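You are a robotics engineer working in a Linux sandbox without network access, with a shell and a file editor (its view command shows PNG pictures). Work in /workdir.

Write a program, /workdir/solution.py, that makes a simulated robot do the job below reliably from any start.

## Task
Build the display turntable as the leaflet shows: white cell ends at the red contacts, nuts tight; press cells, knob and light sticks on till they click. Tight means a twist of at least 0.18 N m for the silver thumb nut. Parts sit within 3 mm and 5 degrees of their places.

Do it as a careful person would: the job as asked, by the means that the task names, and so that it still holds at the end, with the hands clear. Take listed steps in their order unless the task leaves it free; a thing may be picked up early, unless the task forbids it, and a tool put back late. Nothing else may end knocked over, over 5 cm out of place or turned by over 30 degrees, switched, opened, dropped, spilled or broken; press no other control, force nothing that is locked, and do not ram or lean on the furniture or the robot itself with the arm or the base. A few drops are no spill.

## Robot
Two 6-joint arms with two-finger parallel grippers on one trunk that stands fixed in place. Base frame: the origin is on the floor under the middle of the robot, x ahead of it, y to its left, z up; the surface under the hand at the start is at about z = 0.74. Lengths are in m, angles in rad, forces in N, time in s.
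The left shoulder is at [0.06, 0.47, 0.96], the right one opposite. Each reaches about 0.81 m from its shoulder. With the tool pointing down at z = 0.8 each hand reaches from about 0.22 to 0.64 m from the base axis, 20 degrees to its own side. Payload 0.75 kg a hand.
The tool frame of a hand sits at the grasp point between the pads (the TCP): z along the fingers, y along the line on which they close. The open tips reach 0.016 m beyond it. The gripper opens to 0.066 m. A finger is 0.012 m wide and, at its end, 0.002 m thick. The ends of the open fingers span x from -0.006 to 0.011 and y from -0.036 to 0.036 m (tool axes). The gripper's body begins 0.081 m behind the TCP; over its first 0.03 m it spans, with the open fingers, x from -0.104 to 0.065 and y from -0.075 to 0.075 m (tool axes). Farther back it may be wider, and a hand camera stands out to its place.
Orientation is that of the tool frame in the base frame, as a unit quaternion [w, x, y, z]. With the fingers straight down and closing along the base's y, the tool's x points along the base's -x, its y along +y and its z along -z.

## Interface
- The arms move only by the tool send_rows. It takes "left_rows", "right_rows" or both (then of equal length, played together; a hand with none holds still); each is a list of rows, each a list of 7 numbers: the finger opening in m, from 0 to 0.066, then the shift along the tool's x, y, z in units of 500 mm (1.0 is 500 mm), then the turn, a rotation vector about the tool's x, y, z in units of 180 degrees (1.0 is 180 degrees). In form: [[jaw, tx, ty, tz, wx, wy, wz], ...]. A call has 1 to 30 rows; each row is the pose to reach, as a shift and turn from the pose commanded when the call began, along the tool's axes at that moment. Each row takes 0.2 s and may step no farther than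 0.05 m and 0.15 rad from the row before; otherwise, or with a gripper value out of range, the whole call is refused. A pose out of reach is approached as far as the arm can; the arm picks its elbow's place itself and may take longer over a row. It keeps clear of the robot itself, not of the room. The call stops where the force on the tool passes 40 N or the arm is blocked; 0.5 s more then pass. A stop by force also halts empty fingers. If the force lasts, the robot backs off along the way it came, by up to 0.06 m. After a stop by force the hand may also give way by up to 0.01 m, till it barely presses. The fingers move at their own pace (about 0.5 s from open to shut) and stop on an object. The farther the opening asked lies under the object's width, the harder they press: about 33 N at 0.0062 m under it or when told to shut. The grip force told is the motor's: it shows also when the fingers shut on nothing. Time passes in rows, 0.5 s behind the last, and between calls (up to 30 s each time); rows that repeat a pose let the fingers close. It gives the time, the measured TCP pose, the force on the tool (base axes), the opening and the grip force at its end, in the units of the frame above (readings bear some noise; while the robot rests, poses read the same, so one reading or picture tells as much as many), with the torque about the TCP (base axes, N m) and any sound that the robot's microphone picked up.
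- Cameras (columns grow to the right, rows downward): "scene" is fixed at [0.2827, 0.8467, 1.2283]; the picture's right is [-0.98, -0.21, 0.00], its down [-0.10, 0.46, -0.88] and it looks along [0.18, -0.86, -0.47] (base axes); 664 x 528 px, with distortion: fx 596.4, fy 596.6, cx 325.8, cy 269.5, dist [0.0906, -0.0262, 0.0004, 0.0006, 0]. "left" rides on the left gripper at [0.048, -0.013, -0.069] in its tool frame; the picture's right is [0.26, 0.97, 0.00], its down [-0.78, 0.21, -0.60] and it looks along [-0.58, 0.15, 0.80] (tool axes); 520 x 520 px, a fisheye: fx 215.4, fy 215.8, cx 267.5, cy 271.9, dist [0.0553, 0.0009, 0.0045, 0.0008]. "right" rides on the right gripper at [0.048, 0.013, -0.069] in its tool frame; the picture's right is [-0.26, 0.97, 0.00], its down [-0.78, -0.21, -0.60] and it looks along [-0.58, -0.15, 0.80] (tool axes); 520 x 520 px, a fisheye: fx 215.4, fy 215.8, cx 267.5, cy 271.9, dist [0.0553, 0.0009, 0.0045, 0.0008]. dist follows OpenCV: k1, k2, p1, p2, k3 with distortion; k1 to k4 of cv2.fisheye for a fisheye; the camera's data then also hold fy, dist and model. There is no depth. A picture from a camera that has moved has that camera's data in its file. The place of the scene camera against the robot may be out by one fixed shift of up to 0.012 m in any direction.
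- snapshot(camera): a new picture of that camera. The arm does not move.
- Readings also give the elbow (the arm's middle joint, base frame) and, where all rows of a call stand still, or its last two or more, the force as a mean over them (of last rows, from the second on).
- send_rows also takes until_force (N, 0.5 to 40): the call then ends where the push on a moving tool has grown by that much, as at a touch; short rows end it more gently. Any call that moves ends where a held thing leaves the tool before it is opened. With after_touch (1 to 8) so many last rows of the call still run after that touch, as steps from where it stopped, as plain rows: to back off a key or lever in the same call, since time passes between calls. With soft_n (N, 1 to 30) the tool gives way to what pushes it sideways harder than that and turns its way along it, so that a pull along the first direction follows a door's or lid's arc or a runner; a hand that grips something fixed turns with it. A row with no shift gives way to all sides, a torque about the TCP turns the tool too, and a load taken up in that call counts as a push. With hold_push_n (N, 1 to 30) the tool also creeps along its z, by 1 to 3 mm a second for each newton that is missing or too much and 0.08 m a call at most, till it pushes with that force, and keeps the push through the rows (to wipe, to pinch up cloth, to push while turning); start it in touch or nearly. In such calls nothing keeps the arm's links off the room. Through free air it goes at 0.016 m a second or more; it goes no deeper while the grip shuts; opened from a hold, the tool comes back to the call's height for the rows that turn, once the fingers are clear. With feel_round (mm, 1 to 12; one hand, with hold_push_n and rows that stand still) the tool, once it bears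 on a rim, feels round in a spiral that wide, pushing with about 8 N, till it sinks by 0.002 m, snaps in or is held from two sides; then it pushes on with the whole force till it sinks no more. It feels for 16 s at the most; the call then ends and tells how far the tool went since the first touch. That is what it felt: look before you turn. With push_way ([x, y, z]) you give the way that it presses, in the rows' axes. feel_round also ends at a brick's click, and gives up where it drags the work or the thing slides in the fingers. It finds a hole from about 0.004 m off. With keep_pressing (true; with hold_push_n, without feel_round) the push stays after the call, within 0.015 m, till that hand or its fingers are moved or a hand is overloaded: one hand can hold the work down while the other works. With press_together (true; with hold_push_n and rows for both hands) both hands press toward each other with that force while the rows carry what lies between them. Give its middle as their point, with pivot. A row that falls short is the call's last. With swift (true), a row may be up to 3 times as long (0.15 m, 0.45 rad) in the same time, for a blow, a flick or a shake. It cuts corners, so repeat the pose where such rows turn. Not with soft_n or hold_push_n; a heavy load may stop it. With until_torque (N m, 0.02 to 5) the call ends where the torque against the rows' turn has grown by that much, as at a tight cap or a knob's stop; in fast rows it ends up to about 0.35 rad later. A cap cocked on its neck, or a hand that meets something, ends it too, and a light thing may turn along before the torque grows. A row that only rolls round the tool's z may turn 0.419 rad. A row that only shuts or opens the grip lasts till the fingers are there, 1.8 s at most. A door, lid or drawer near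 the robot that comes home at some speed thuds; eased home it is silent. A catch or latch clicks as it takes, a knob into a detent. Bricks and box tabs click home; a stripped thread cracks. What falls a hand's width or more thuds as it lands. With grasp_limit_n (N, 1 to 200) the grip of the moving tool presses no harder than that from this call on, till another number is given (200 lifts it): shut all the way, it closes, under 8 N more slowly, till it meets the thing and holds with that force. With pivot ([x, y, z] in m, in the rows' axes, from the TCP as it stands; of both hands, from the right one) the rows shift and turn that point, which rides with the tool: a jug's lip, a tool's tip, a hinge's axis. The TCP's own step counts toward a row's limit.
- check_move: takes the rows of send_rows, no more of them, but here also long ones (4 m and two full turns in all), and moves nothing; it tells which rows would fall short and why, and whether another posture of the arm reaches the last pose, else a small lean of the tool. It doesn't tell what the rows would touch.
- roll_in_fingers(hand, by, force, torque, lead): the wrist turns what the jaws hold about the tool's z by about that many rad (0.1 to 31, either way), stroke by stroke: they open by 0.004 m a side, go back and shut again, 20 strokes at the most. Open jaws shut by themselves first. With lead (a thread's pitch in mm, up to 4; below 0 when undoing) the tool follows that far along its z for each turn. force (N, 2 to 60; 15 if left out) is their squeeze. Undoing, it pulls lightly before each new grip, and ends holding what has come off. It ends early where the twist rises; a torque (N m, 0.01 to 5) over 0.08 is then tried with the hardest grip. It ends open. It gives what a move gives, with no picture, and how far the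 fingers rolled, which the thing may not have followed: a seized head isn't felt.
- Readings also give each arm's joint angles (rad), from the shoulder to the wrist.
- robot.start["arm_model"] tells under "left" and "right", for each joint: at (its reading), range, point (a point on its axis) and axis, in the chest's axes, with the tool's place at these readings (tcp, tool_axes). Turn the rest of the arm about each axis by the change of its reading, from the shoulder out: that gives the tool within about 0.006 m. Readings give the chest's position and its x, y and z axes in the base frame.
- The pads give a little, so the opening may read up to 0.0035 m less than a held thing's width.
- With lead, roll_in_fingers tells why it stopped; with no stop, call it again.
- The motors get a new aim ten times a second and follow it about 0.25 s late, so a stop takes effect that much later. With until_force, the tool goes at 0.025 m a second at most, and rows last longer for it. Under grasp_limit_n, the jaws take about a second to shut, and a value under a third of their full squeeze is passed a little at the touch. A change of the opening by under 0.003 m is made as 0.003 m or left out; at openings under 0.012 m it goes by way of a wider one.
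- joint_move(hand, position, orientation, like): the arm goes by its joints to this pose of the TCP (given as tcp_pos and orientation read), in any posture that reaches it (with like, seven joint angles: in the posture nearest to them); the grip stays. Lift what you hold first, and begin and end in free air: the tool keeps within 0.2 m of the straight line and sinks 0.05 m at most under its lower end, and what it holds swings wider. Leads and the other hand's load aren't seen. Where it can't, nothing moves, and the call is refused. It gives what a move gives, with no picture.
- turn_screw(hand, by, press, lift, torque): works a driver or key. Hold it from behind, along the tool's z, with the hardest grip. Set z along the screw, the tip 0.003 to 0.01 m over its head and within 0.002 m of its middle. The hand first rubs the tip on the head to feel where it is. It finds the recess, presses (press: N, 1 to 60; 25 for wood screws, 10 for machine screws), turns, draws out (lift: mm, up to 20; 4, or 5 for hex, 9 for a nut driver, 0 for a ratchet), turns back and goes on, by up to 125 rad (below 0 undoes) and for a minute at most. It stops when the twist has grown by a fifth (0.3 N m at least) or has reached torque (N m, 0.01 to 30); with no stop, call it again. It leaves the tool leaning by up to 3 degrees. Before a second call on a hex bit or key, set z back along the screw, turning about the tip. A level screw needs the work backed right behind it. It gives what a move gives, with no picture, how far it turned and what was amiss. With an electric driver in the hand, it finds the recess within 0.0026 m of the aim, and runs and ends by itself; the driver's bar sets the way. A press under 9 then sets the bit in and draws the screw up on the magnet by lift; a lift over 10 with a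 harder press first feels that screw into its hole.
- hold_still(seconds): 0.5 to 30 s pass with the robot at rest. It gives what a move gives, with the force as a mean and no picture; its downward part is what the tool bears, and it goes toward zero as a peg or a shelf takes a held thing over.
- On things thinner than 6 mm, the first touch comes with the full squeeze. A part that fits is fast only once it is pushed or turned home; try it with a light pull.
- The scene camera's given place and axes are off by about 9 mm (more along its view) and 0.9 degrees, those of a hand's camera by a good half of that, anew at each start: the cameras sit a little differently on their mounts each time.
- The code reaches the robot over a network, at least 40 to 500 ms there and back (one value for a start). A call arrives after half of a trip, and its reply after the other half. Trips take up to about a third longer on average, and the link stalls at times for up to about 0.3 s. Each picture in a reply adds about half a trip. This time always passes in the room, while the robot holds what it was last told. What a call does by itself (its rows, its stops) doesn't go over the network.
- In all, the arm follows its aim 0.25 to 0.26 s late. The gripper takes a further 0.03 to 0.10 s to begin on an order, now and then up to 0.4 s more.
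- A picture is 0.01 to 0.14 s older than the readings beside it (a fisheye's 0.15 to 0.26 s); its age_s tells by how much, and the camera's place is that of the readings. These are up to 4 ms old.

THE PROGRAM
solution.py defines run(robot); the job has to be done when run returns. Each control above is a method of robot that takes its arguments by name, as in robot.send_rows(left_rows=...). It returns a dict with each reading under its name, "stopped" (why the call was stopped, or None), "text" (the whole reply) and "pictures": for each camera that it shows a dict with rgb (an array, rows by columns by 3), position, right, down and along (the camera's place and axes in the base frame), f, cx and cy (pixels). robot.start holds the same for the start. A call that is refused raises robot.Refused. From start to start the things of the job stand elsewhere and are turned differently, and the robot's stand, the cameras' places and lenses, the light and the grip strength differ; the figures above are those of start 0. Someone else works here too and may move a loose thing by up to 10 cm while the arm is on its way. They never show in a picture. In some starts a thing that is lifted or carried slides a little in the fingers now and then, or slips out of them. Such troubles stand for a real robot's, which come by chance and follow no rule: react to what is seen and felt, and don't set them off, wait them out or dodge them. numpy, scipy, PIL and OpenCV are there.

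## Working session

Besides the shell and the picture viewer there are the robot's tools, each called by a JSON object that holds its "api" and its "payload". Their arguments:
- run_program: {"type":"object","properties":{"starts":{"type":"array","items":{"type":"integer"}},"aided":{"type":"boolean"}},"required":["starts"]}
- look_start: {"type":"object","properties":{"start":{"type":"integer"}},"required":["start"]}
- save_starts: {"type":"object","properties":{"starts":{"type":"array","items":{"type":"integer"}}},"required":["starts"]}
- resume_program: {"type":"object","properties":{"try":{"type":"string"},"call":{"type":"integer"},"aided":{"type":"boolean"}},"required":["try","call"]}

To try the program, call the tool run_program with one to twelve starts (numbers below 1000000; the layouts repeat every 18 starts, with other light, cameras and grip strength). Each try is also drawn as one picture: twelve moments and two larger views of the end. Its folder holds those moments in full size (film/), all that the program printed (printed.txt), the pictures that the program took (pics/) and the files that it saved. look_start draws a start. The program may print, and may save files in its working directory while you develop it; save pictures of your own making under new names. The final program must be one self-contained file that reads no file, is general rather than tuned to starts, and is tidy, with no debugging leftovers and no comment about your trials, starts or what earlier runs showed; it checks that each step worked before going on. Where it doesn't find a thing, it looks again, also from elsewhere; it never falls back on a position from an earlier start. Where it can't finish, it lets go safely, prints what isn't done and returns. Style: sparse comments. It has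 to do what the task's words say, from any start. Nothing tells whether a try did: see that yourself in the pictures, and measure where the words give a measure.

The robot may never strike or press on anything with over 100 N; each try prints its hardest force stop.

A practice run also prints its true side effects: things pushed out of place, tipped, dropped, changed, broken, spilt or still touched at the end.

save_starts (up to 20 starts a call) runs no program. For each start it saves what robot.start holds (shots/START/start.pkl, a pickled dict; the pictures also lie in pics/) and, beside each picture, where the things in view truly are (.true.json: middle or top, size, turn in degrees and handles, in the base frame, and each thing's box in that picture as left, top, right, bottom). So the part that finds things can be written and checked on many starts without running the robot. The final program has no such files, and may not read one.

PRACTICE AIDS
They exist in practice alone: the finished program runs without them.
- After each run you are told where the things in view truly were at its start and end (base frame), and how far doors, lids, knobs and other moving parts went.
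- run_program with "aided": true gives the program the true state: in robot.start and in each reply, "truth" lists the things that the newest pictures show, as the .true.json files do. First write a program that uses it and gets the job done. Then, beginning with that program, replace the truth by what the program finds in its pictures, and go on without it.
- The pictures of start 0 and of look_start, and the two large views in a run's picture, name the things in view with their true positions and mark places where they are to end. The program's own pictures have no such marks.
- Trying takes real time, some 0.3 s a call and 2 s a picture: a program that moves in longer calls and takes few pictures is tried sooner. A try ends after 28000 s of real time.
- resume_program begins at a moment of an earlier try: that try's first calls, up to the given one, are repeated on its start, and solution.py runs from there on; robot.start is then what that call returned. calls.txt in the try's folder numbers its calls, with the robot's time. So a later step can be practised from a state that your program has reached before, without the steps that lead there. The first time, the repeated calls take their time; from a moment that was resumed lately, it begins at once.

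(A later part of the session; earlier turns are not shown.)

```bash
cd /workdir; cat src/k_haul.py src/l_build.py
```

```text
# ---------------------------------------------------------------- moving the base

SWING = 58 * DEG
LAG = np.array([0.1, 0.08, 0.06, 0.01, 0.03, 0.01])


class Porter(Bench):
    """Slides and turns the base, as the arms reach only part of it where it stands."""

    def lane(self, yaw):
        """The range of y in which the base, so turned, clears both trays."""
        half = 0.105 * abs(np.sin(yaw)) + 0.085 * abs(np.cos(yaw)) + 0.016
        middle = np.mean(self.gap)
        return min(self.gap[0] + half, middle), max(self.gap[1] - half, middle)

    def nearest(self, yaw):
        """The least x of the base, so turned. A foot that passes the table's edge would catch on it."""
        return self.front + 0.09 * abs(np.cos(yaw)) + 0.068 * abs(np.sin(yaw))

    def stretch(self, T, steps):
        """How hard it is to reach the seats of these steps with the base at T."""
        cost = 0
        for kind, at in steps:
            part, p = PARTS[kind], (T @ at)[:3, 3]
            over = {hand.side: max(norm((p - shoulder(hand.sign))[:2]) - 0.565, 0) / part.leeway for hand in self.hands.values()}
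            cost += min(over['left'] ** 2, over['right'] ** 2 + 0.3) if kind == 'nut' else over[part.side] ** 2
        return cost

    def stance(self, steps):
        """The best pose of the base for these steps, counting the work of turning it."""
        now = yaw_of(self.rig.T)
        poses = [on_table(self.nearest(yaw), y, yaw) for yaw in now + np.arange(-180, 180, 3) * DEG for y in np.linspace(*self.lane(yaw), 5)]
        return min(poses, key=lambda T: self.stretch(T, steps) + 0.25 * abs(wrap(yaw_of(T) - now)))

    def glide(self, place, turn):
        """The poses of the base on its way, clear of the trays and the edge."""
        start = self.rig.T[:2, 3]
        shares = np.linspace(0, 1, int(max(norm(place - start) / 0.008, abs(turn) / 0.06)) + 3)
        yaws, line = yaw_of(self.rig.T) + shares * turn, start + np.outer(shares, place - start)
        line = np.array([(max(x, self.nearest(yaw)), np.clip(y, *self.lane(yaw))) for (x, y), yaw in zip(line, yaws)])
        line += np.outer(np.maximum(1 - 4 * shares, 0), start - line[0])
        return [on_table(*p, yaw) for p, yaw in zip(line, yaws)]

    def handle(self, hand, spot, poses, least):
        """The tool's pose on the base that holds an upright spot through these poses, its pads facing the pull."""
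        way, middle = [apply(T, np.array([*spot[:2], 0]) * MM) for T in poses], len(poses) // 2
        out, pull = way[middle] - shoulder(hand.sign), unit(way[middle + 1] - way[middle - 1])
        heading = (np.arctan2(out[1], out[0]) - yaw_of(poses[middle])) / DEG
        holds = [grip(*spot[:3], heading + aside, tilt) for tilt in range(least, 46, 4) for aside in range(-45, 46, 15)]
        costs = [max(strain(hand, T @ hold, 0.025) for T in poses[::4] + poses[-1:]) - 1.5 * (pull @ (poses[middle] @ hold)[:3, 1]) ** 2
                 for hold in holds]
        if min(costs) == np.inf:
            raise Trouble('the base is out of reach')
        return holds[np.argmin(costs)]

    def haul(self, spots, place, turn):
        """Slides and turns the base, each hand holding its spot (x, y, floor, width)."""
        hands, top = list(spots), self.rig.T[2, 3] + 0.115
        holds = {hand: self.handle(hand, spot, self.glide(place, turn), 24 * (len(spots) - 1)) for hand, spot in spots.items()}
        self.park(*(hand for hand in self.hands.values() if hand not in hands))
        self.out |= {hand.side for hand in hands}
        play({hand: hand.plan(self.route(hand, hand.raised(self.rig.T @ holds[hand], top))) for hand in hands})
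        for hand, spot in spots.items():
            if not self.rig.see(hand.look()):
                raise Trouble('the base has moved')
            T = self.rig.T @ holds[hand]
            hand.jaw = spot[3] * MM + 0.014
            above = hand.raised(T, top - 0.03)
            hand.follow(hand.path(hand.tool, above) + hand.path(above, T), 0.02)
            hand.settle(T, 1.2 * MM, 2)
            if norm(hand.miss(T)) < 7 * MM:
                hand.set_jaw(0)
            note('handle', hand.side, hand.miss(T) / MM, hand.width / MM, np.arccos(-T[2, 2]) / DEG)
            if abs(hand.width - spot[3] * MM) > 3 * MM:
                raise Trouble('no hold on the base')
        poses = self.glide(place, turn)
        holds = {hand: inv(poses[0]) @ hand.tool for hand in hands}
        lag = {hand: hand.aim - hand.q for hand in hands}
        guesses = [self.rig.T]
        for stretch in filter(len, np.split(np.array(poses[1:]), [2, 4, *range(7, len(poses), 3)]) + [poses[-1:]]):
            paths = {hand: [hand.joints(T @ holds[hand]) + lag[hand] for T in stretch] for hand in hands}
            play({hand: hand.ramp(hand.aim, path[0], 0.015) + path[1:] for hand, path in paths.items()})
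            T = np.mean([hand.tool @ inv(holds[hand]) for hand in hands], 0)
            guesses.append(on_table(*T[:2, 3], yaw_of(T)))
            lag = {hand: np.clip(hand.aim - hand.q, -LAG, LAG) for hand in hands}
        play({hand: hand.ramp(hand.aim, hand.slack(), 0.02) for hand in hands})
        set_jaws({hand: spot[3] * MM + 0.014 for hand, spot in spots.items()})
        play({hand: hand.plan(hand.path(hand.tool, hand.raised(hand.tool, top))) for hand in hands})
        set_jaws(dict.fromkeys(hands, OPEN))
        view = hands[0].look()
        for self.rig.T in guesses[:-5:-1]:
            if self.rig.see(view, 10, 6):
                note('after haul', (self.rig.T - poses[-1])[:3, 3] / MM, wrap(yaw_of(self.rig.T) - yaw_of(poses[-1])) / DEG)
                return
        raise Trouble('lost the base')

    def arrange(self, steps):
        """Brings the base to where the seats of these steps are within reach."""
        left, right = self.hands.values()
        goal = self.stance(steps)
        note('stance', goal[:2, 3], yaw_of(goal) / DEG, self.stretch(goal, steps), self.stretch(self.rig.T, steps))
        for _ in range(8):
            place, rest = goal[:2, 3], wrap(yaw_of(goal) - yaw_of(self.rig.T))
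            if self.stretch(self.rig.T, steps) < self.stretch(goal, steps) + 0.6:
                break
            if abs(rest) < 3 * DEG or self.rig.T[0, 3] > self.front + 0.13:
                hand = min(left, right, key=lambda hand: norm(self.rig.T[:3, 3] - shoulder(hand.sign)))
                self.haul({hand: (0, 0, 26, 6)}, place, 0)
                continue
            angles = [(wrap(yaw_of(self.rig.T) + np.arctan2(y, x) - np.pi / 2), x, y) for x, y in POSTS]
            strokes = [(np.clip(a + rest, -SWING, SWING) - a, x, y) for a, x, y in angles if abs(a) < SWING + 0.02]
            turn, x, y = max(strokes, key=lambda stroke: stroke[0] / rest)
            self.haul({left: (x, y, 26, 14), right: (-x, -y, 26, 14)}, place, turn)


# ---------------------------------------------------------------- handling parts

LIFT = 0.03
PECKS = np.array([(-0.7, 0), (-1.5, 0), (-1.5, -1.3), (-1.5, 1.3), (-0.7, 0), (-2, -2.4), (-2, 2.4), (-3.5, 0), (-1.5, 0.6), (0.5, -0.6)]) * MM
WIGGLE = np.array([(0, 0, 50), (0, 0, -50), (0, 0, 0), (0.7, 0, 0), (0, 0.7, 0), (-0.7, 0, 0), (0, -0.7, 0), (0, 0, 0)]) * 1e-3
HAND_OVER = [seat(x, y, 50) for x, y in [(a * i, b * j) for a, b in ((48, 42), (68, 32)) for i in SIDES for j in SIDES] + [(-45, -62), (0, -68)]]
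ROLL_LIMIT = 2.9


class Handler(Porter):
    """Takes parts up, feels them into their seats and lets them go."""

    def choose(self, hands, part, grips, T, target):
        """The first hand and its best hold that suit both the pick at T and the seat at target, with the twins of both poses."""
        best, scene = (np.inf, None, None, None, None), self.scene()
        for hand in hands:
            for hold in grips if best[0] == np.inf else ():
                first, source = best_twin(hand, part, T, hold, scene, 0.025, part.ajar + 0.005)
                if first < best[0]:
                    second, goal = best_twin(hand, part, target, hold, scene, part.entry + 0.012, part.ajar)
                    best = min(best, (first + second, hand, hold, source, goal), key=lambda option: option[0])
        return best[1:]

    def fetch(self, kind, at, hands, grips):
        """Picks up a part of this kind; returns the twin of its seat that suits the hold."""
        part = PARTS[kind]
        for _ in range(6):
            if self.astray or not self.places(kind):
                self.astray = False
                self.search(kind, self.last_seen)
            for guess in self.places(kind):
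                hand, hold, T, goal = self.choose(hands, part, grips, guess, self.rig.T @ at)
                if hand:
                    break
            if not hand and len(hands) == 1:
                self.hand_over(kind, hands[0])
                continue
            self.loose = [item for item in self.loose if item[1] is not guess]
            self.last_seen, self.astray = guess[:3, 3], True
            if not hand:
                note('no hold', part.name, guess[:3, 3] / MM)
                self.rejected.append(guess)
                continue
            self.travel(hand, hand.raised(T @ hold, (T @ hold)[2, 3] + 0.035))
            rise, lean = (2.5, 3) if kind in ('deck', 'platter') else (1, 1)
            found = locate(hand.look(), part.body, T, [4, 4, rise], [lean, lean, 5 if len(part.rests) > 1 else 0.1], self.scene())
            note('pick', part.name, found.score, found.count, (found.T - T)[:3, 3] / MM, 'lean', np.arccos(-(T @ hold)[2, 2]) / DEG, hand.side)
            if found.score < 0.4:
                self.rejected.append(guess)
            elif self.grasp(hand, part, found.T, hold):
                self.source, self.astray = (kind, found.T), False
                hand.rise(LIFT)
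                return inv(self.rig.T) @ goal
        raise Trouble(f'the {part.name} cannot be picked up')

    def hand_over(self, kind, taker):
        """Puts a nut down on the deck, where this hand can take it from straight above."""
        giver = next(hand for hand in self.hands.values() if hand is not taker)
        at = min(HAND_OVER, key=lambda at: max(span(taker, self.rig.T @ at), span(giver, self.rig.T @ at) - 0.06))
        at = self.fetch(kind, at, [giver, taker], upright(4))
        self.set_down(kind, self.rig.T @ at)

    def grasp(self, hand, part, T, hold):
        """Comes down on the part at T and shuts the fingers; tells whether they hold it."""
        hand.jaw, above = min(part.ajar + 0.005, OPEN), lifted(T @ hold, 0.022)
        hand.follow(hand.path(hand.tool, above) + hand.path(above, T @ hold))
        hand.settle(T @ hold, 1 * MM, 3)
        if norm(hand.miss(T @ hold)) < 7 * MM:
            hand.set_jaw(0)
        note('  gripped', hand.miss(T @ hold) / MM, hand.width / MM)
        if part.fills(hand.width):
            self.held = hand, part, squared(inv(T) @ hand.tool, hold)
        else:
            self.release(hand, part)
        return bool(self.held)

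    def prop(self, hand):
        """Stands the backdrop's foot against one wall of its slot and tips it that way, as it would not stay upright between them."""
        wall = hand.tool[:3, 1]
        p0 = hand.tool
        hand.rub([[*wall[:2] * 2.5 * MM, 0]], 0.5)
        p1 = hand.tool
        hand.bear(5)
        hand.relax()
        T = hand.tool @ pose([0, 1.7 * MM, 0])
        p2 = hand.tool
        hand.set_jaw(hand.width + 0.0033)
        p3 = hand.tool
        for _ in range(3):
            if wall @ hand.miss(T) < -0.7 * MM:
                hand.nudge(T)
        note('  prop', *[(inv(p0) @ p)[:3, 3] / MM for p in (p1, p2, p3, hand.tool)])

    def release(self, hand, part):
        hand.relax()
        if part.body is BACKDROP:
            self.prop(hand)
        hand.set_jaw(max(part.ajar, hand.width + 0.005))
        self.held = None
        hand.rise(0.025)
        hand.set_jaw(OPEN)

    def set_down(self, kind, place):
        hand, part, hold = self.held
        self.travel(hand, hand.raised(place @ hold, (place @ hold)[2, 3] + 0.022))
        self.refit(hand.look())
        T = place @ self.held[2]
        hand.settle(lifted(T, 0.016), 1 * MM, 3)
        hand.line(T, 0.005)
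        self.sink(hand, part, T)
        self.release(hand, part)
        self.loose.insert(0, (kind, place))

    def refit(self, view):
        """Measures how the held part sits in the fingers."""
        hand, part, hold = self.held
        if not part.fills(hand.width):
            raise Trouble(f'the {part.name} has slipped')
        pinch, scene = inv(hand.mount) @ pose(PINCH), staged(view, self.scene())
        pivots = (0, -4, 4, -8, 8) if part.tall else (0,)
        starts = [pinch @ pose(R=rot_y(pivot * DEG)) @ pose(-PINCH) @ inv(hold) for pivot in pivots]
        for shift, turn, least in (((2, 0.4, 1.2), (1, 3, 1), 0.47), ((4, 0.5, 5), (2, 9, 2), 0.4)):
            doubt = freedom(pinch, np.array(shift) * MM, np.array(turn) * DEG * [0.35 if part.tall else 1, 1, 1])
            found = max((view.fit_body(part.body, start, doubt, scene) for start in starts), key=lambda found: found.score)
            fitted = inv(hand.mount @ found.T)
            log_fit(view, part.body, found, self.scene())
            note('  in hand', found.score, found.count, (inv(fitted) - inv(hold))[:3, 3] / MM, rotvec(fitted[:3, :3].T @ hold[:3, :3]) / DEG)
            if found.score > least:
                self.held = hand, part, fitted
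                return

    def sight(self, at):
        """Measures the held part and the base afresh; returns the tool pose that seats the part."""
        hand, part, _ = self.held
        for _ in range(2):
            view = hand.look()
            self.refit(view)
            before = self.rig.T
            load = [(part.body, hand.tool @ inv(self.held[2]))]
            if part.body is DECK or self.rig.see(view, others=load) or self.rig.see(view, 8, 4, load):
                note('  base', LOG[-1]['score'], LOG[-1]['count'], (self.rig.T @ at - before @ at)[:3, 3] / MM)
                return self.rig.T @ at @ self.held[2]
            note('  BASE UNSEEN', LOG[-1]['score'])
            hand.rise(0.025)
        raise Trouble('the base has moved')

    def feel(self, hand, T, axes, line, entry):
        """Slides the part out and back over its seat, bearing lightly; tells whether it has sunk, stuck or slid."""
        way, rim, stalls, last = 1, 0, 0, np.inf
        for k in range(10):
            along, across, height = axes @ hand.miss(T)
            rim, stalls, last = max(rim, height), (stalls + 1) * (k > 1 and abs(along - last) < 0.25 * MM), along
            if height < max(entry - 3.3 * MM, rim - 1.6 * MM):
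                return 'sunk'
            if stalls > 1:
                return 'stuck'
            if way < 0 and along < -2.2 * MM:
                break
            way = -1 if along > 1.6 * MM else way
            step = np.array([way * (1.4 + 0.7 * stalls) * MM, np.clip(line - across, -MM, MM)]) * (k > 0)
            hand.rub([[*(step @ axes[:2, :2]), 0]], 2.5)
            note('    rub', axes @ hand.miss(T) / MM)
        return 'slid'

    def caught(self, hand):
        """Gives the nut its first turn and tries it with a light pull."""
        hand.roll(-ROLL_LIMIT * hand.sign, hand.bearing(3))
        height = hand.tool[2, 3]
        hand.bear(-5)
        note('  pull', (hand.tool[2, 3] - height) / MM, hand.force)
        return hand.tool[2, 3] - height < 4 * MM

    def lower(self, at):
        """Sets the held part into its seat, feeling for it wherever it lands on the rim."""
        hand, part, hold = self.held
        T, nut = self.rig.T @ at @ hold, part.body is NUT
        self.travel(hand, hand.raised(T, T[2, 3] + part.entry + 0.014))
        out = unit((T[:3, 3] - shoulder(hand.sign)) * [1, 1, 0])
        if part.body is BACKDROP:
            out = self.rig.T[:3, 1] * np.sign(self.rig.T[:3, 1] @ out)
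        axes = np.array([out, np.cross(UP, out), UP])
        for aside in PECKS:
            T = self.sight(at)
            aim = pose(T[:3, 3] + (aside - [1.3 * MM * nut, 0]) @ axes[:2], T[:3, :3])
            hand.line(lifted(aim, part.entry + 0.004))
            hand.settle(lifted(aim, part.entry + 0.004), 1.1 * MM, 2)
            over = axes @ hand.miss(T) / MM
            hand.line(lifted(aim, part.entry - 0.004), 0.004)
            note('  peck', over, axes @ hand.miss(T) / MM, hand.force[2])
            felt = self.feel(hand, T, axes, aside[1], part.entry)
            if nut:
                if felt != 'slid' and self.caught(hand):
                    return T
            elif felt == 'sunk' and self.seat(hand, part, T) and (part.body is not BACKDROP or self.slotted(at)):
                return T
            hand.rise(max(part.entry + 0.014 - hand.miss(T)[2], 0.003))
        raise Trouble(f'the {part.name} does not go into its seat')

    def sink(self, hand, part, T):
        """Lets the part down as its seat guides it; tells whether it got to T, or to where a catch takes it."""
        stalls = 0
        while hand.miss(T)[2] > 1 * MM:
            height = hand.miss(T)[2]
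            if height > 2.5 * MM:
                hand.line(lifted(hand.tool, -min(height, 6 * MM)), 0.005)
            for force in (4, 6, 8):
                if hand.miss(T)[2] > max(height - 2 * MM, 1 * MM):
                    hand.bear(force, T)
            note('    sink', hand.miss(T) / MM, hand.force[2])
            if hand.miss(T)[2] > height - 1 * MM:
                if hand.miss(T)[2] < (5.5 if part.click else 3) * MM:
                    break
                stalls += 1
                if stalls > 4 or part.tall:
                    return False
                hand.rub(WIGGLE * stalls, 4)
                note('  wiggle', hand.miss(T) / MM)
        return True

    def seat(self, hand, part, T):
        """Brings the held part down into its seat; tells whether it may be let go."""
        if not self.sink(hand, part, T):
            return False
        for force in range(9, part.click + 1, 4) or [6] * part.tall:
            if not hand.clicked:
                hand.bear(force, T)
                note('  push', force, hand.miss(T) / MM, hand.force)
        hand.relax()
        return hand.clicked or not (part.click and part.tall)

    def slotted(self, at):
        """Whether the held backdrop is seen between the walls of its slot, and not with a corner on one."""
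        self.sight(at)
        hand, _, hold = self.held
        T = inv(self.rig.T @ at) @ hand.tool @ inv(hold)
        note('  level', T[:3, 3] / MM, T[:3, 2] / DEG)
        return abs(T[1, 3]) < 2.5 * MM and abs(T[0, 2]) < 3 * DEG

    def press(self, hand, top):
        """Presses on a point with the fingertips, until there is a click."""
        R = hand.tool[:3, :3]
        T = pose(top - R @ TIP, R)
        hand.jaw = 0.008
        hand.line(lifted(T, 0.012))
        hand.settle(lifted(T, 0.01), 1 * MM, 2)
        hand.line(lifted(T, -0.002), 0.006)
        for force in (12, 18, 24, 30):
            if not hand.clicked and hand.miss(T)[2] > -5 * MM:
                hand.bear(force, T)
                note('  bear', force, hand.miss(T) / MM, hand.force)
        hand.relax()
        hand.rise(0.02)
        hand.set_jaw(OPEN)
```

```bash
cd /workdir; cat src/c_vision.py src/g_hand.py src/i_rig.py
```

```text
# ---------------------------------------------------------------- vision

CHROMA = np.array([[0.33, 0.34, 0.33], [0.9, -0.9, 0.0], [0.4, 0.4, -0.8]], np.float32)


class Lens:
    def __init__(self, picture):
        self.f = np.array([picture['f'], picture['fy']])
        self.c = np.array([picture['cx'], picture['cy']])
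        self.k = np.array(picture['dist'], float)
        self.angles = np.linspace(0, 1.6, 400)
        self.radii = self.radius(self.angles)

    def radius(self, t):
        k, s = self.k, t * t
        return t * (1 + s * (k[0] + s * (k[1] + s * (k[2] + s * k[3]))))

    def project(self, X):
        r = norm(X[..., :2]) + 1e-12
        return X[..., :2] * (self.radius(np.arctan2(r, X[..., 2])) / r)[..., None] * self.f + self.c

    def rays(self, uv):
        xy = (np.asarray(uv, float) - self.c) / self.f
        t = np.interp(norm(xy), self.radii, self.angles)
        return np.concatenate([unit(xy) * np.sin(t)[..., None], np.cos(t)[..., None]], -1)

    def flow(self, X, twists):
        """Pixel motion (n x 2 x k) of the points X under each twist."""
        step = twists[:3].T + np.cross(twists[3:].T, X[:, None])
        return (self.project(X[:, None] + 1e-3 * step) - self.project(X)[:, None]).transpose(0, 2, 1) * 1e3


def sample(image, uv):
    grid = uv.reshape(len(uv), -1, 2).astype(np.float32)
    out = cv2.remap(image, grid[..., 0], grid[..., 1], cv2.INTER_LINEAR, borderMode=cv2.BORDER_REPLICATE)
    return out.reshape(uv.shape[:-1] + image.shape[2:])


class Edges:
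    """Points on a body's outline with their picture normals and the colour step expected across them."""

    def __init__(self, points, normals, steps):
        self.points, self.normals, self.steps = points, normals, steps

    def __len__(self):
        return len(self.points)

    def only(self, keep):
        return Edges(self.points[keep], self.normals[keep], self.steps[keep])


class View:
    """One picture of a hand camera. Poses handed to it are in the camera's frame."""

    def __init__(self, picture, blockers=()):
        self.rgb = picture['rgb'].astype(np.float32)
        self.lens = Lens(picture)
        self.blockers = blockers
        self.image = cv2.GaussianBlur(self.rgb, (0, 0), 0.6) @ CHROMA.T
        self.level = cv2.GaussianBlur(self.image[..., 0], (0, 0), 3) + 8
        self.slopes = {}

    def clear(self, rays):
        """Which rays lie inside the image circle and pass the fingers."""
        uv = self.lens.project(rays)
        ok = (rays[..., 2] > 0.43) & (uv > 4).all(-1) & (uv < np.array(self.rgb.shape[1::-1]) - 5).all(-1)
        for planes in self.blockers:
            slope = rays @ planes[:, :3].T
            t = -planes[:, 3] / np.where(np.abs(slope) < 1e-9, 1e-9, slope)
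            enter, leave = np.where(slope < 0, t, 0).max(-1), np.where(slope >= 0, t, 9).min(-1)
            ok &= enter >= leave
        return ok

    def colours(self, rays, scene):
        depth, colour = np.full(len(rays), 9.0), np.tile(FLOOR, (len(rays), 1))
        for body, T in scene:
            d, c = body.cast(inv(T)[:3, 3], rays @ T[:3, :3])
            colour[d < depth] = c[d < depth]
            depth = np.minimum(d, depth)
        return depth, colour

    def edges(self, body, T, others=()):
        P, tangent = body.outline(inv(T)[:3, 3])
        X = apply(T, P)
        uv = self.lens.project(X)
        along = self.lens.project(apply(T, P + 1e-4 * tangent)) - uv
        normals = unit(along[:, ::-1] * [1, -1])
        thinning = 0.0012 + 0.004 * (0.618 * np.arange(len(X)) % 1)
        index = np.flatnonzero(self.clear(unit(X)) & (norm(along) * norm(X) > thinning))
        scene = [(body, T), *others]
        depth, _ = self.colours(unit(X[index]), scene)
        index = index[depth > norm(X[index]) - 0.4 * MM]
        rays = self.lens.rays(uv[index, None] + normals[index, None] * np.array([-2.0, -0.5, 0.5, 2.0])[:, None])
        colour = self.colours(rays.reshape(-1, 3), scene)[1].reshape(-1, 4, 3) @ CHROMA.T
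        steps = (colour[:, 2] - colour[:, 1]) / (colour[:, 1:3, 0].mean(1, keepdims=True) + 0.05)
        muddle = norm(colour[:, 0] - colour[:, 1]) + norm(colour[:, 3] - colour[:, 2])
        good = (norm(steps) > 0.15) & (muddle < 0.5 * norm(colour[:, 2] - colour[:, 1]))
        return Edges(P[index], normals[index], steps).only(good)

    def search(self, edges, T, twists):
        """Coarse search: the multiple of the twists that lays most edge points on picture edges."""
        rng = np.random.default_rng(len(edges))
        edges = edges.only(rng.permutation(len(edges))[:260])
        X = apply(T, edges.points)
        uv, flow = self.lens.project(X), self.lens.flow(X, twists)
        axes = np.linalg.svd(flow.reshape(-1, flow.shape[2]), full_matrices=False)[2][:6].T
        flow = flow @ axes
        reach = np.sqrt((flow ** 2).sum(1).mean(0))
        mean, spread = np.zeros(len(reach)), np.eye(len(reach)) * 1.3
        for blur in (4, 4, 2.5, 2.5, 1.5, 1.5):
            if blur > 0.8 * reach.max():
                continue
            z = mean + rng.standard_normal((700, len(reach))) @ spread.T
            at = uv[:, None] + (flow @ z.T).transpose(0, 2, 1)
            slope = sum(np.einsum('nhc,nc->nh', sample(g, at), unit(edges.steps)) * edges.normals[:, [i]]
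                        for i, g in enumerate(self.gradient(blur)))
            match = np.clip(slope / (0.3 * np.minimum(norm(edges.steps), 1))[:, None], -0.2, 1).mean(0)
            best = z[np.argsort(0.002 * (z ** 2).sum(1) - match)[:30]]
            mean = best[:8].mean(0)
            floor = np.diag(np.minimum(0.4 * blur / (reach + 1e-9), 1) ** 2)
            spread = np.linalg.cholesky(np.cov(best.T).reshape(floor.shape) * 0.7 + floor)
        return axes @ mean

    def gradient(self, blur):
        if blur not in self.slopes:
            soft = cv2.GaussianBlur(self.image, (0, 0), blur)
            level = cv2.GaussianBlur(self.level, (0, 0), blur)[..., None]
            self.slopes[blur] = [np.gradient(soft, axis=a) * (2.5 * np.hypot(blur, 1)) / level for a in (1, 0)]
        return self.slopes[blur]

    def offsets(self, edges, uv, reach):
        """Distance along each normal to the best picture edge, and how clear that edge is (0 to 1)."""
        s = np.arange(-reach - 1.5, reach + 1.6, 0.5)
        line = uv[:, None] + edges.normals[:, None] * s[:, None]
        side = (edges.normals[:, ::-1] * [1, -1])[:, None]
        profile = sum(sample(self.image, line + k * side) for k in (-1, 0, 1)) / 3
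        profile = np.einsum('nsc,nc->ns', profile, unit(edges.steps)) / sample(self.level, uv)[:, None]
        slope, s = profile[:, 4:] - profile[:, :-4], s[2:-2]
        slope = slope / (0.35 * np.minimum(norm(edges.steps), 1))[:, None]
        low, mid, high = slope[:, :-2], slope[:, 1:-1], slope[:, 2:]
        peak = np.where((mid >= low) & (mid > high), np.clip(mid, 0, 1.5), 0)
        pick = np.arange(len(uv)), (peak * np.exp(-0.5 * (s[1:-1] / reach) ** 2)).argmax(1)
        fine = 0.25 * (low - high)[pick] / np.minimum((low - 2 * mid + high)[pick], -1e-6)
        return s[1:-1][pick[1]] + np.clip(fine, -0.5, 0.5), np.clip(peak[pick] * 1.5 - 0.4, 0, 1)

    def fit(self, outline, T, twists):
        """Moves T within the twists until outline(T) lies on the picture's edges."""
        start, z, miss = T, np.zeros(twists.shape[1]), Fit(T, 0.0, 0, twists)
        edges = outline(T)
        if len(edges) < 12:
            return miss
        if np.median(norm(norm(self.lens.flow(apply(T, edges.points), twists)))) > 2.5:
            z = self.search(edges, T, twists)
        for k, reach in enumerate((4, 3, 2, 2, 1.5, 1.5)):
            T = twisted(twists @ z, start)
            if k in (0, 3):
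                edges = outline(T)
                if len(edges) < 12:
                    return miss
            X = apply(T, edges.points)
            gap, clear = self.offsets(edges, self.lens.project(X), reach)
            J = np.einsum('na,nak->nk', edges.normals, self.lens.flow(X, twists))
            dz = np.zeros_like(z)
            for scale in (0.6, 0.4, 0.3):
                weight = clear / (1 + ((gap - J @ dz) / (scale * reach)) ** 2) ** 2 * min(2.0, 400 / len(edges))
                H = J.T @ (J * weight[:, None]) + np.eye(len(z))
                dz = np.linalg.solve(H, J.T @ (weight * gap) - z)
            z = z + dz
        score = np.mean(clear * (np.abs(gap - J @ dz) < 0.9))
        return Fit(twisted(twists @ z, start), score, len(edges), twists @ np.linalg.cholesky(np.linalg.inv(H)))

    def fit_body(self, body, T, twists, others=()):
        return self.fit(lambda at: self.edges(body, at, others), T, twists)


class Fit:
    """A fitted pose, the share of its edge points that were seen, their number and its remaining doubt."""

    def __init__(self, T, score, count, doubt):
        self.T, self.score, self.count, self.doubt = T, score, count, doubt

    def doubt_at(self, point):
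        return np.linalg.norm(self.doubt[:3].T + np.cross(self.doubt[3:].T, point))


# ---------------------------------------------------------------- an arm with its camera

TABLE_Z = 0.74
TABLE_TOP = pose([0, 0, TABLE_Z])
TIP = np.array([3, 0, 17]) * MM


class Hand(Arm):
    def __init__(self, robot, side):
        super().__init__(robot, side)
        self.setting = [(TABLE, TABLE_TOP)]
        self.mount = self.first_mount = measure_mount(View(robot.start['pictures'][side]), self.sign, self.width)[0]

    def look(self):
        self.read(self.robot.hold_still(seconds=0.5))
        view = View(self.robot.snapshot(camera=self.side)['pictures'][self.side], finger_blockers(self.mount, self.width))
        view.hand, view.q = self, self.q
        return view

    def camera(self, q):
        return forward(self.sign, q + self.offset)[0] @ self.mount


def staged(view, others):
    """The table and these bodies in the frame of a view's camera."""
    back = inv(view.hand.camera(view.q))
    return [(body, back @ T) for body, T in (*view.hand.setting, *others)]


def locate(view, body, T, shift, turn, others=(), axes=np.eye(3)):
    """Fits a body near pose T; shift (mm) and turn (degrees) are the doubts along and about the axes."""
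    camera = view.hand.camera(view.q)
    back = inv(camera)
    doubt = freedom(back @ pose(T[:3, 3], axes), np.array(shift) * MM, np.array(turn) * DEG)
    found = view.fit_body(body, back @ T, doubt, staged(view, others))
    found.seen, found.T = found.T, camera @ found.T
    return found


def on_table(x, y, yaw):
    return pose([x, y, TABLE_Z], rot_z(yaw))


def calibrate(hands, sights):
    """Joint offsets and camera mounts from views of the base; each is a hand, its joint angles and the pose seen."""
    doubt = np.tile(np.r_[25, 7, 7, 45, 30, 35, 0.3, 0.3, 0.7, 5, 5, 5] * 1e-3, 2)

    def adopt(x):
        for hand, v in zip(hands, (x[:24] * doubt).reshape(2, 12)):
            hand.offset = v[:6]
            hand.mount = pose(TIP + v[6:9], rot(v[9:])) @ pose(-TIP) @ hand.first_mount

    def misses(x):
        adopt(x)
        out = [x[:24]]
        for hand, q, seen in sights:
            D = inv(on_table(*x[24:])) @ hand.camera(q) @ seen
            out += [D[:3, 3] / (0.4 * MM), rotvec(D[:3, :3]) / (0.2 * DEG)]
        return np.concatenate(out)

    T = sights[0][0].camera(sights[0][1]) @ sights[0][2]
    best = least_squares(misses, np.r_[np.zeros(24), T[:2, 3], yaw_of(T)], loss='soft_l1', f_scale=3, x_scale='jac', xtol=1e-4)
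    adopt(best.x)
    return on_table(*best.x[24:]), np.sqrt(np.mean(best.fun[24:] ** 2))


# ---------------------------------------------------------------- the turntable

DECK_SEAT = pose([0, 0, 45 * MM])


def seat(x, y, z, yaw=0.0, lay=np.eye(4)):
    return pose(np.array([x, y, z]) * MM, rot_z(yaw)) @ lay


STEPS = [('motor', seat(*CRADLE, 5, np.pi / 2)), *[('cell', seat(*at, 22, 0, LYING)) for at in BEDS],
         *[(gear, seat(*at, 24)) for gear, at in PINS.items()], ('deck', DECK_SEAT),
         *[('nut', seat(*at, 50)) for at in POSTS],
         *[('wheel', seat(x, y, 57, np.arctan2(y, x), LYING)) for x, y in POCKETS],
         ('knob', seat(*SHAFT, 52.8)), ('platter', seat(0, 0, 64)), *[('stick', seat(*at, 53.1)) for at in PEGS],
         ('backdrop', seat(*SLOT, 50))]


class Rig:
    """The base and what has been built on it."""

    def __init__(self):
        self.T, self.built = None, []

    def count(self, kind):
        return sum(name == kind for name, _ in self.built)

    def scene(self):
        return [] if self.T is None else [(BASE, self.T)] + [(PARTS[name].body, self.T @ at) for name, at in self.built]

    def face(self):
        """The body by which the rig is recognised, and the things that only stand behind or before it."""
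        if not self.count('deck'):
            return BASE, [(PARTS[name].body, at) for name, at in self.built]
        firm = ('deck', 'nut', 'knob')
        sharp, vague = zip(*(PARTS[name].body.pieces(at[:3, 3]) for name, at in self.built if name in firm))
        rest = [(PARTS[name].body, at) for name, at in self.built if name not in firm]
        return Body(*np.vstack(sharp), vague=np.vstack(vague)), [(BASE, np.eye(4)), *rest]

    def fit(self, view, T, shift, turn, others=()):
        body, rest = self.face()
        return locate(view, body, T, shift, turn, [*((other, T @ at) for other, at in rest), *others])

    def see(self, view, shift=3.0, turn=1.5, others=()):
        """Refits the pose from a view; tells whether that worked."""
        found = self.fit(view, on_table(*self.T[:2, 3], yaw_of(self.T)), [shift, shift, 0.8], [0.4, 0.4, turn], others)
        if found.score > 0.45:
            self.T = found.T
        return found.score > 0.45

    def search(self, view, centre, reach):
        """The best fit anywhere within reach of centre, or None."""
        body, at = (DECK, DECK_SEAT) if self.count('deck') else (BASE, np.eye(4))
        guesses = spot(view, body, headings(TABLE_TOP @ at, 360, 10), [WOOD], centre, reach)[:2]
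        fits = [self.fit(view, T @ inv(at) @ twin, 8, [3, 3, 5]) for _, T in guesses for twin in turns(0, 180)]
        return max((found for found in fits if found.score > 0.45), key=lambda found: found.score, default=None)
```

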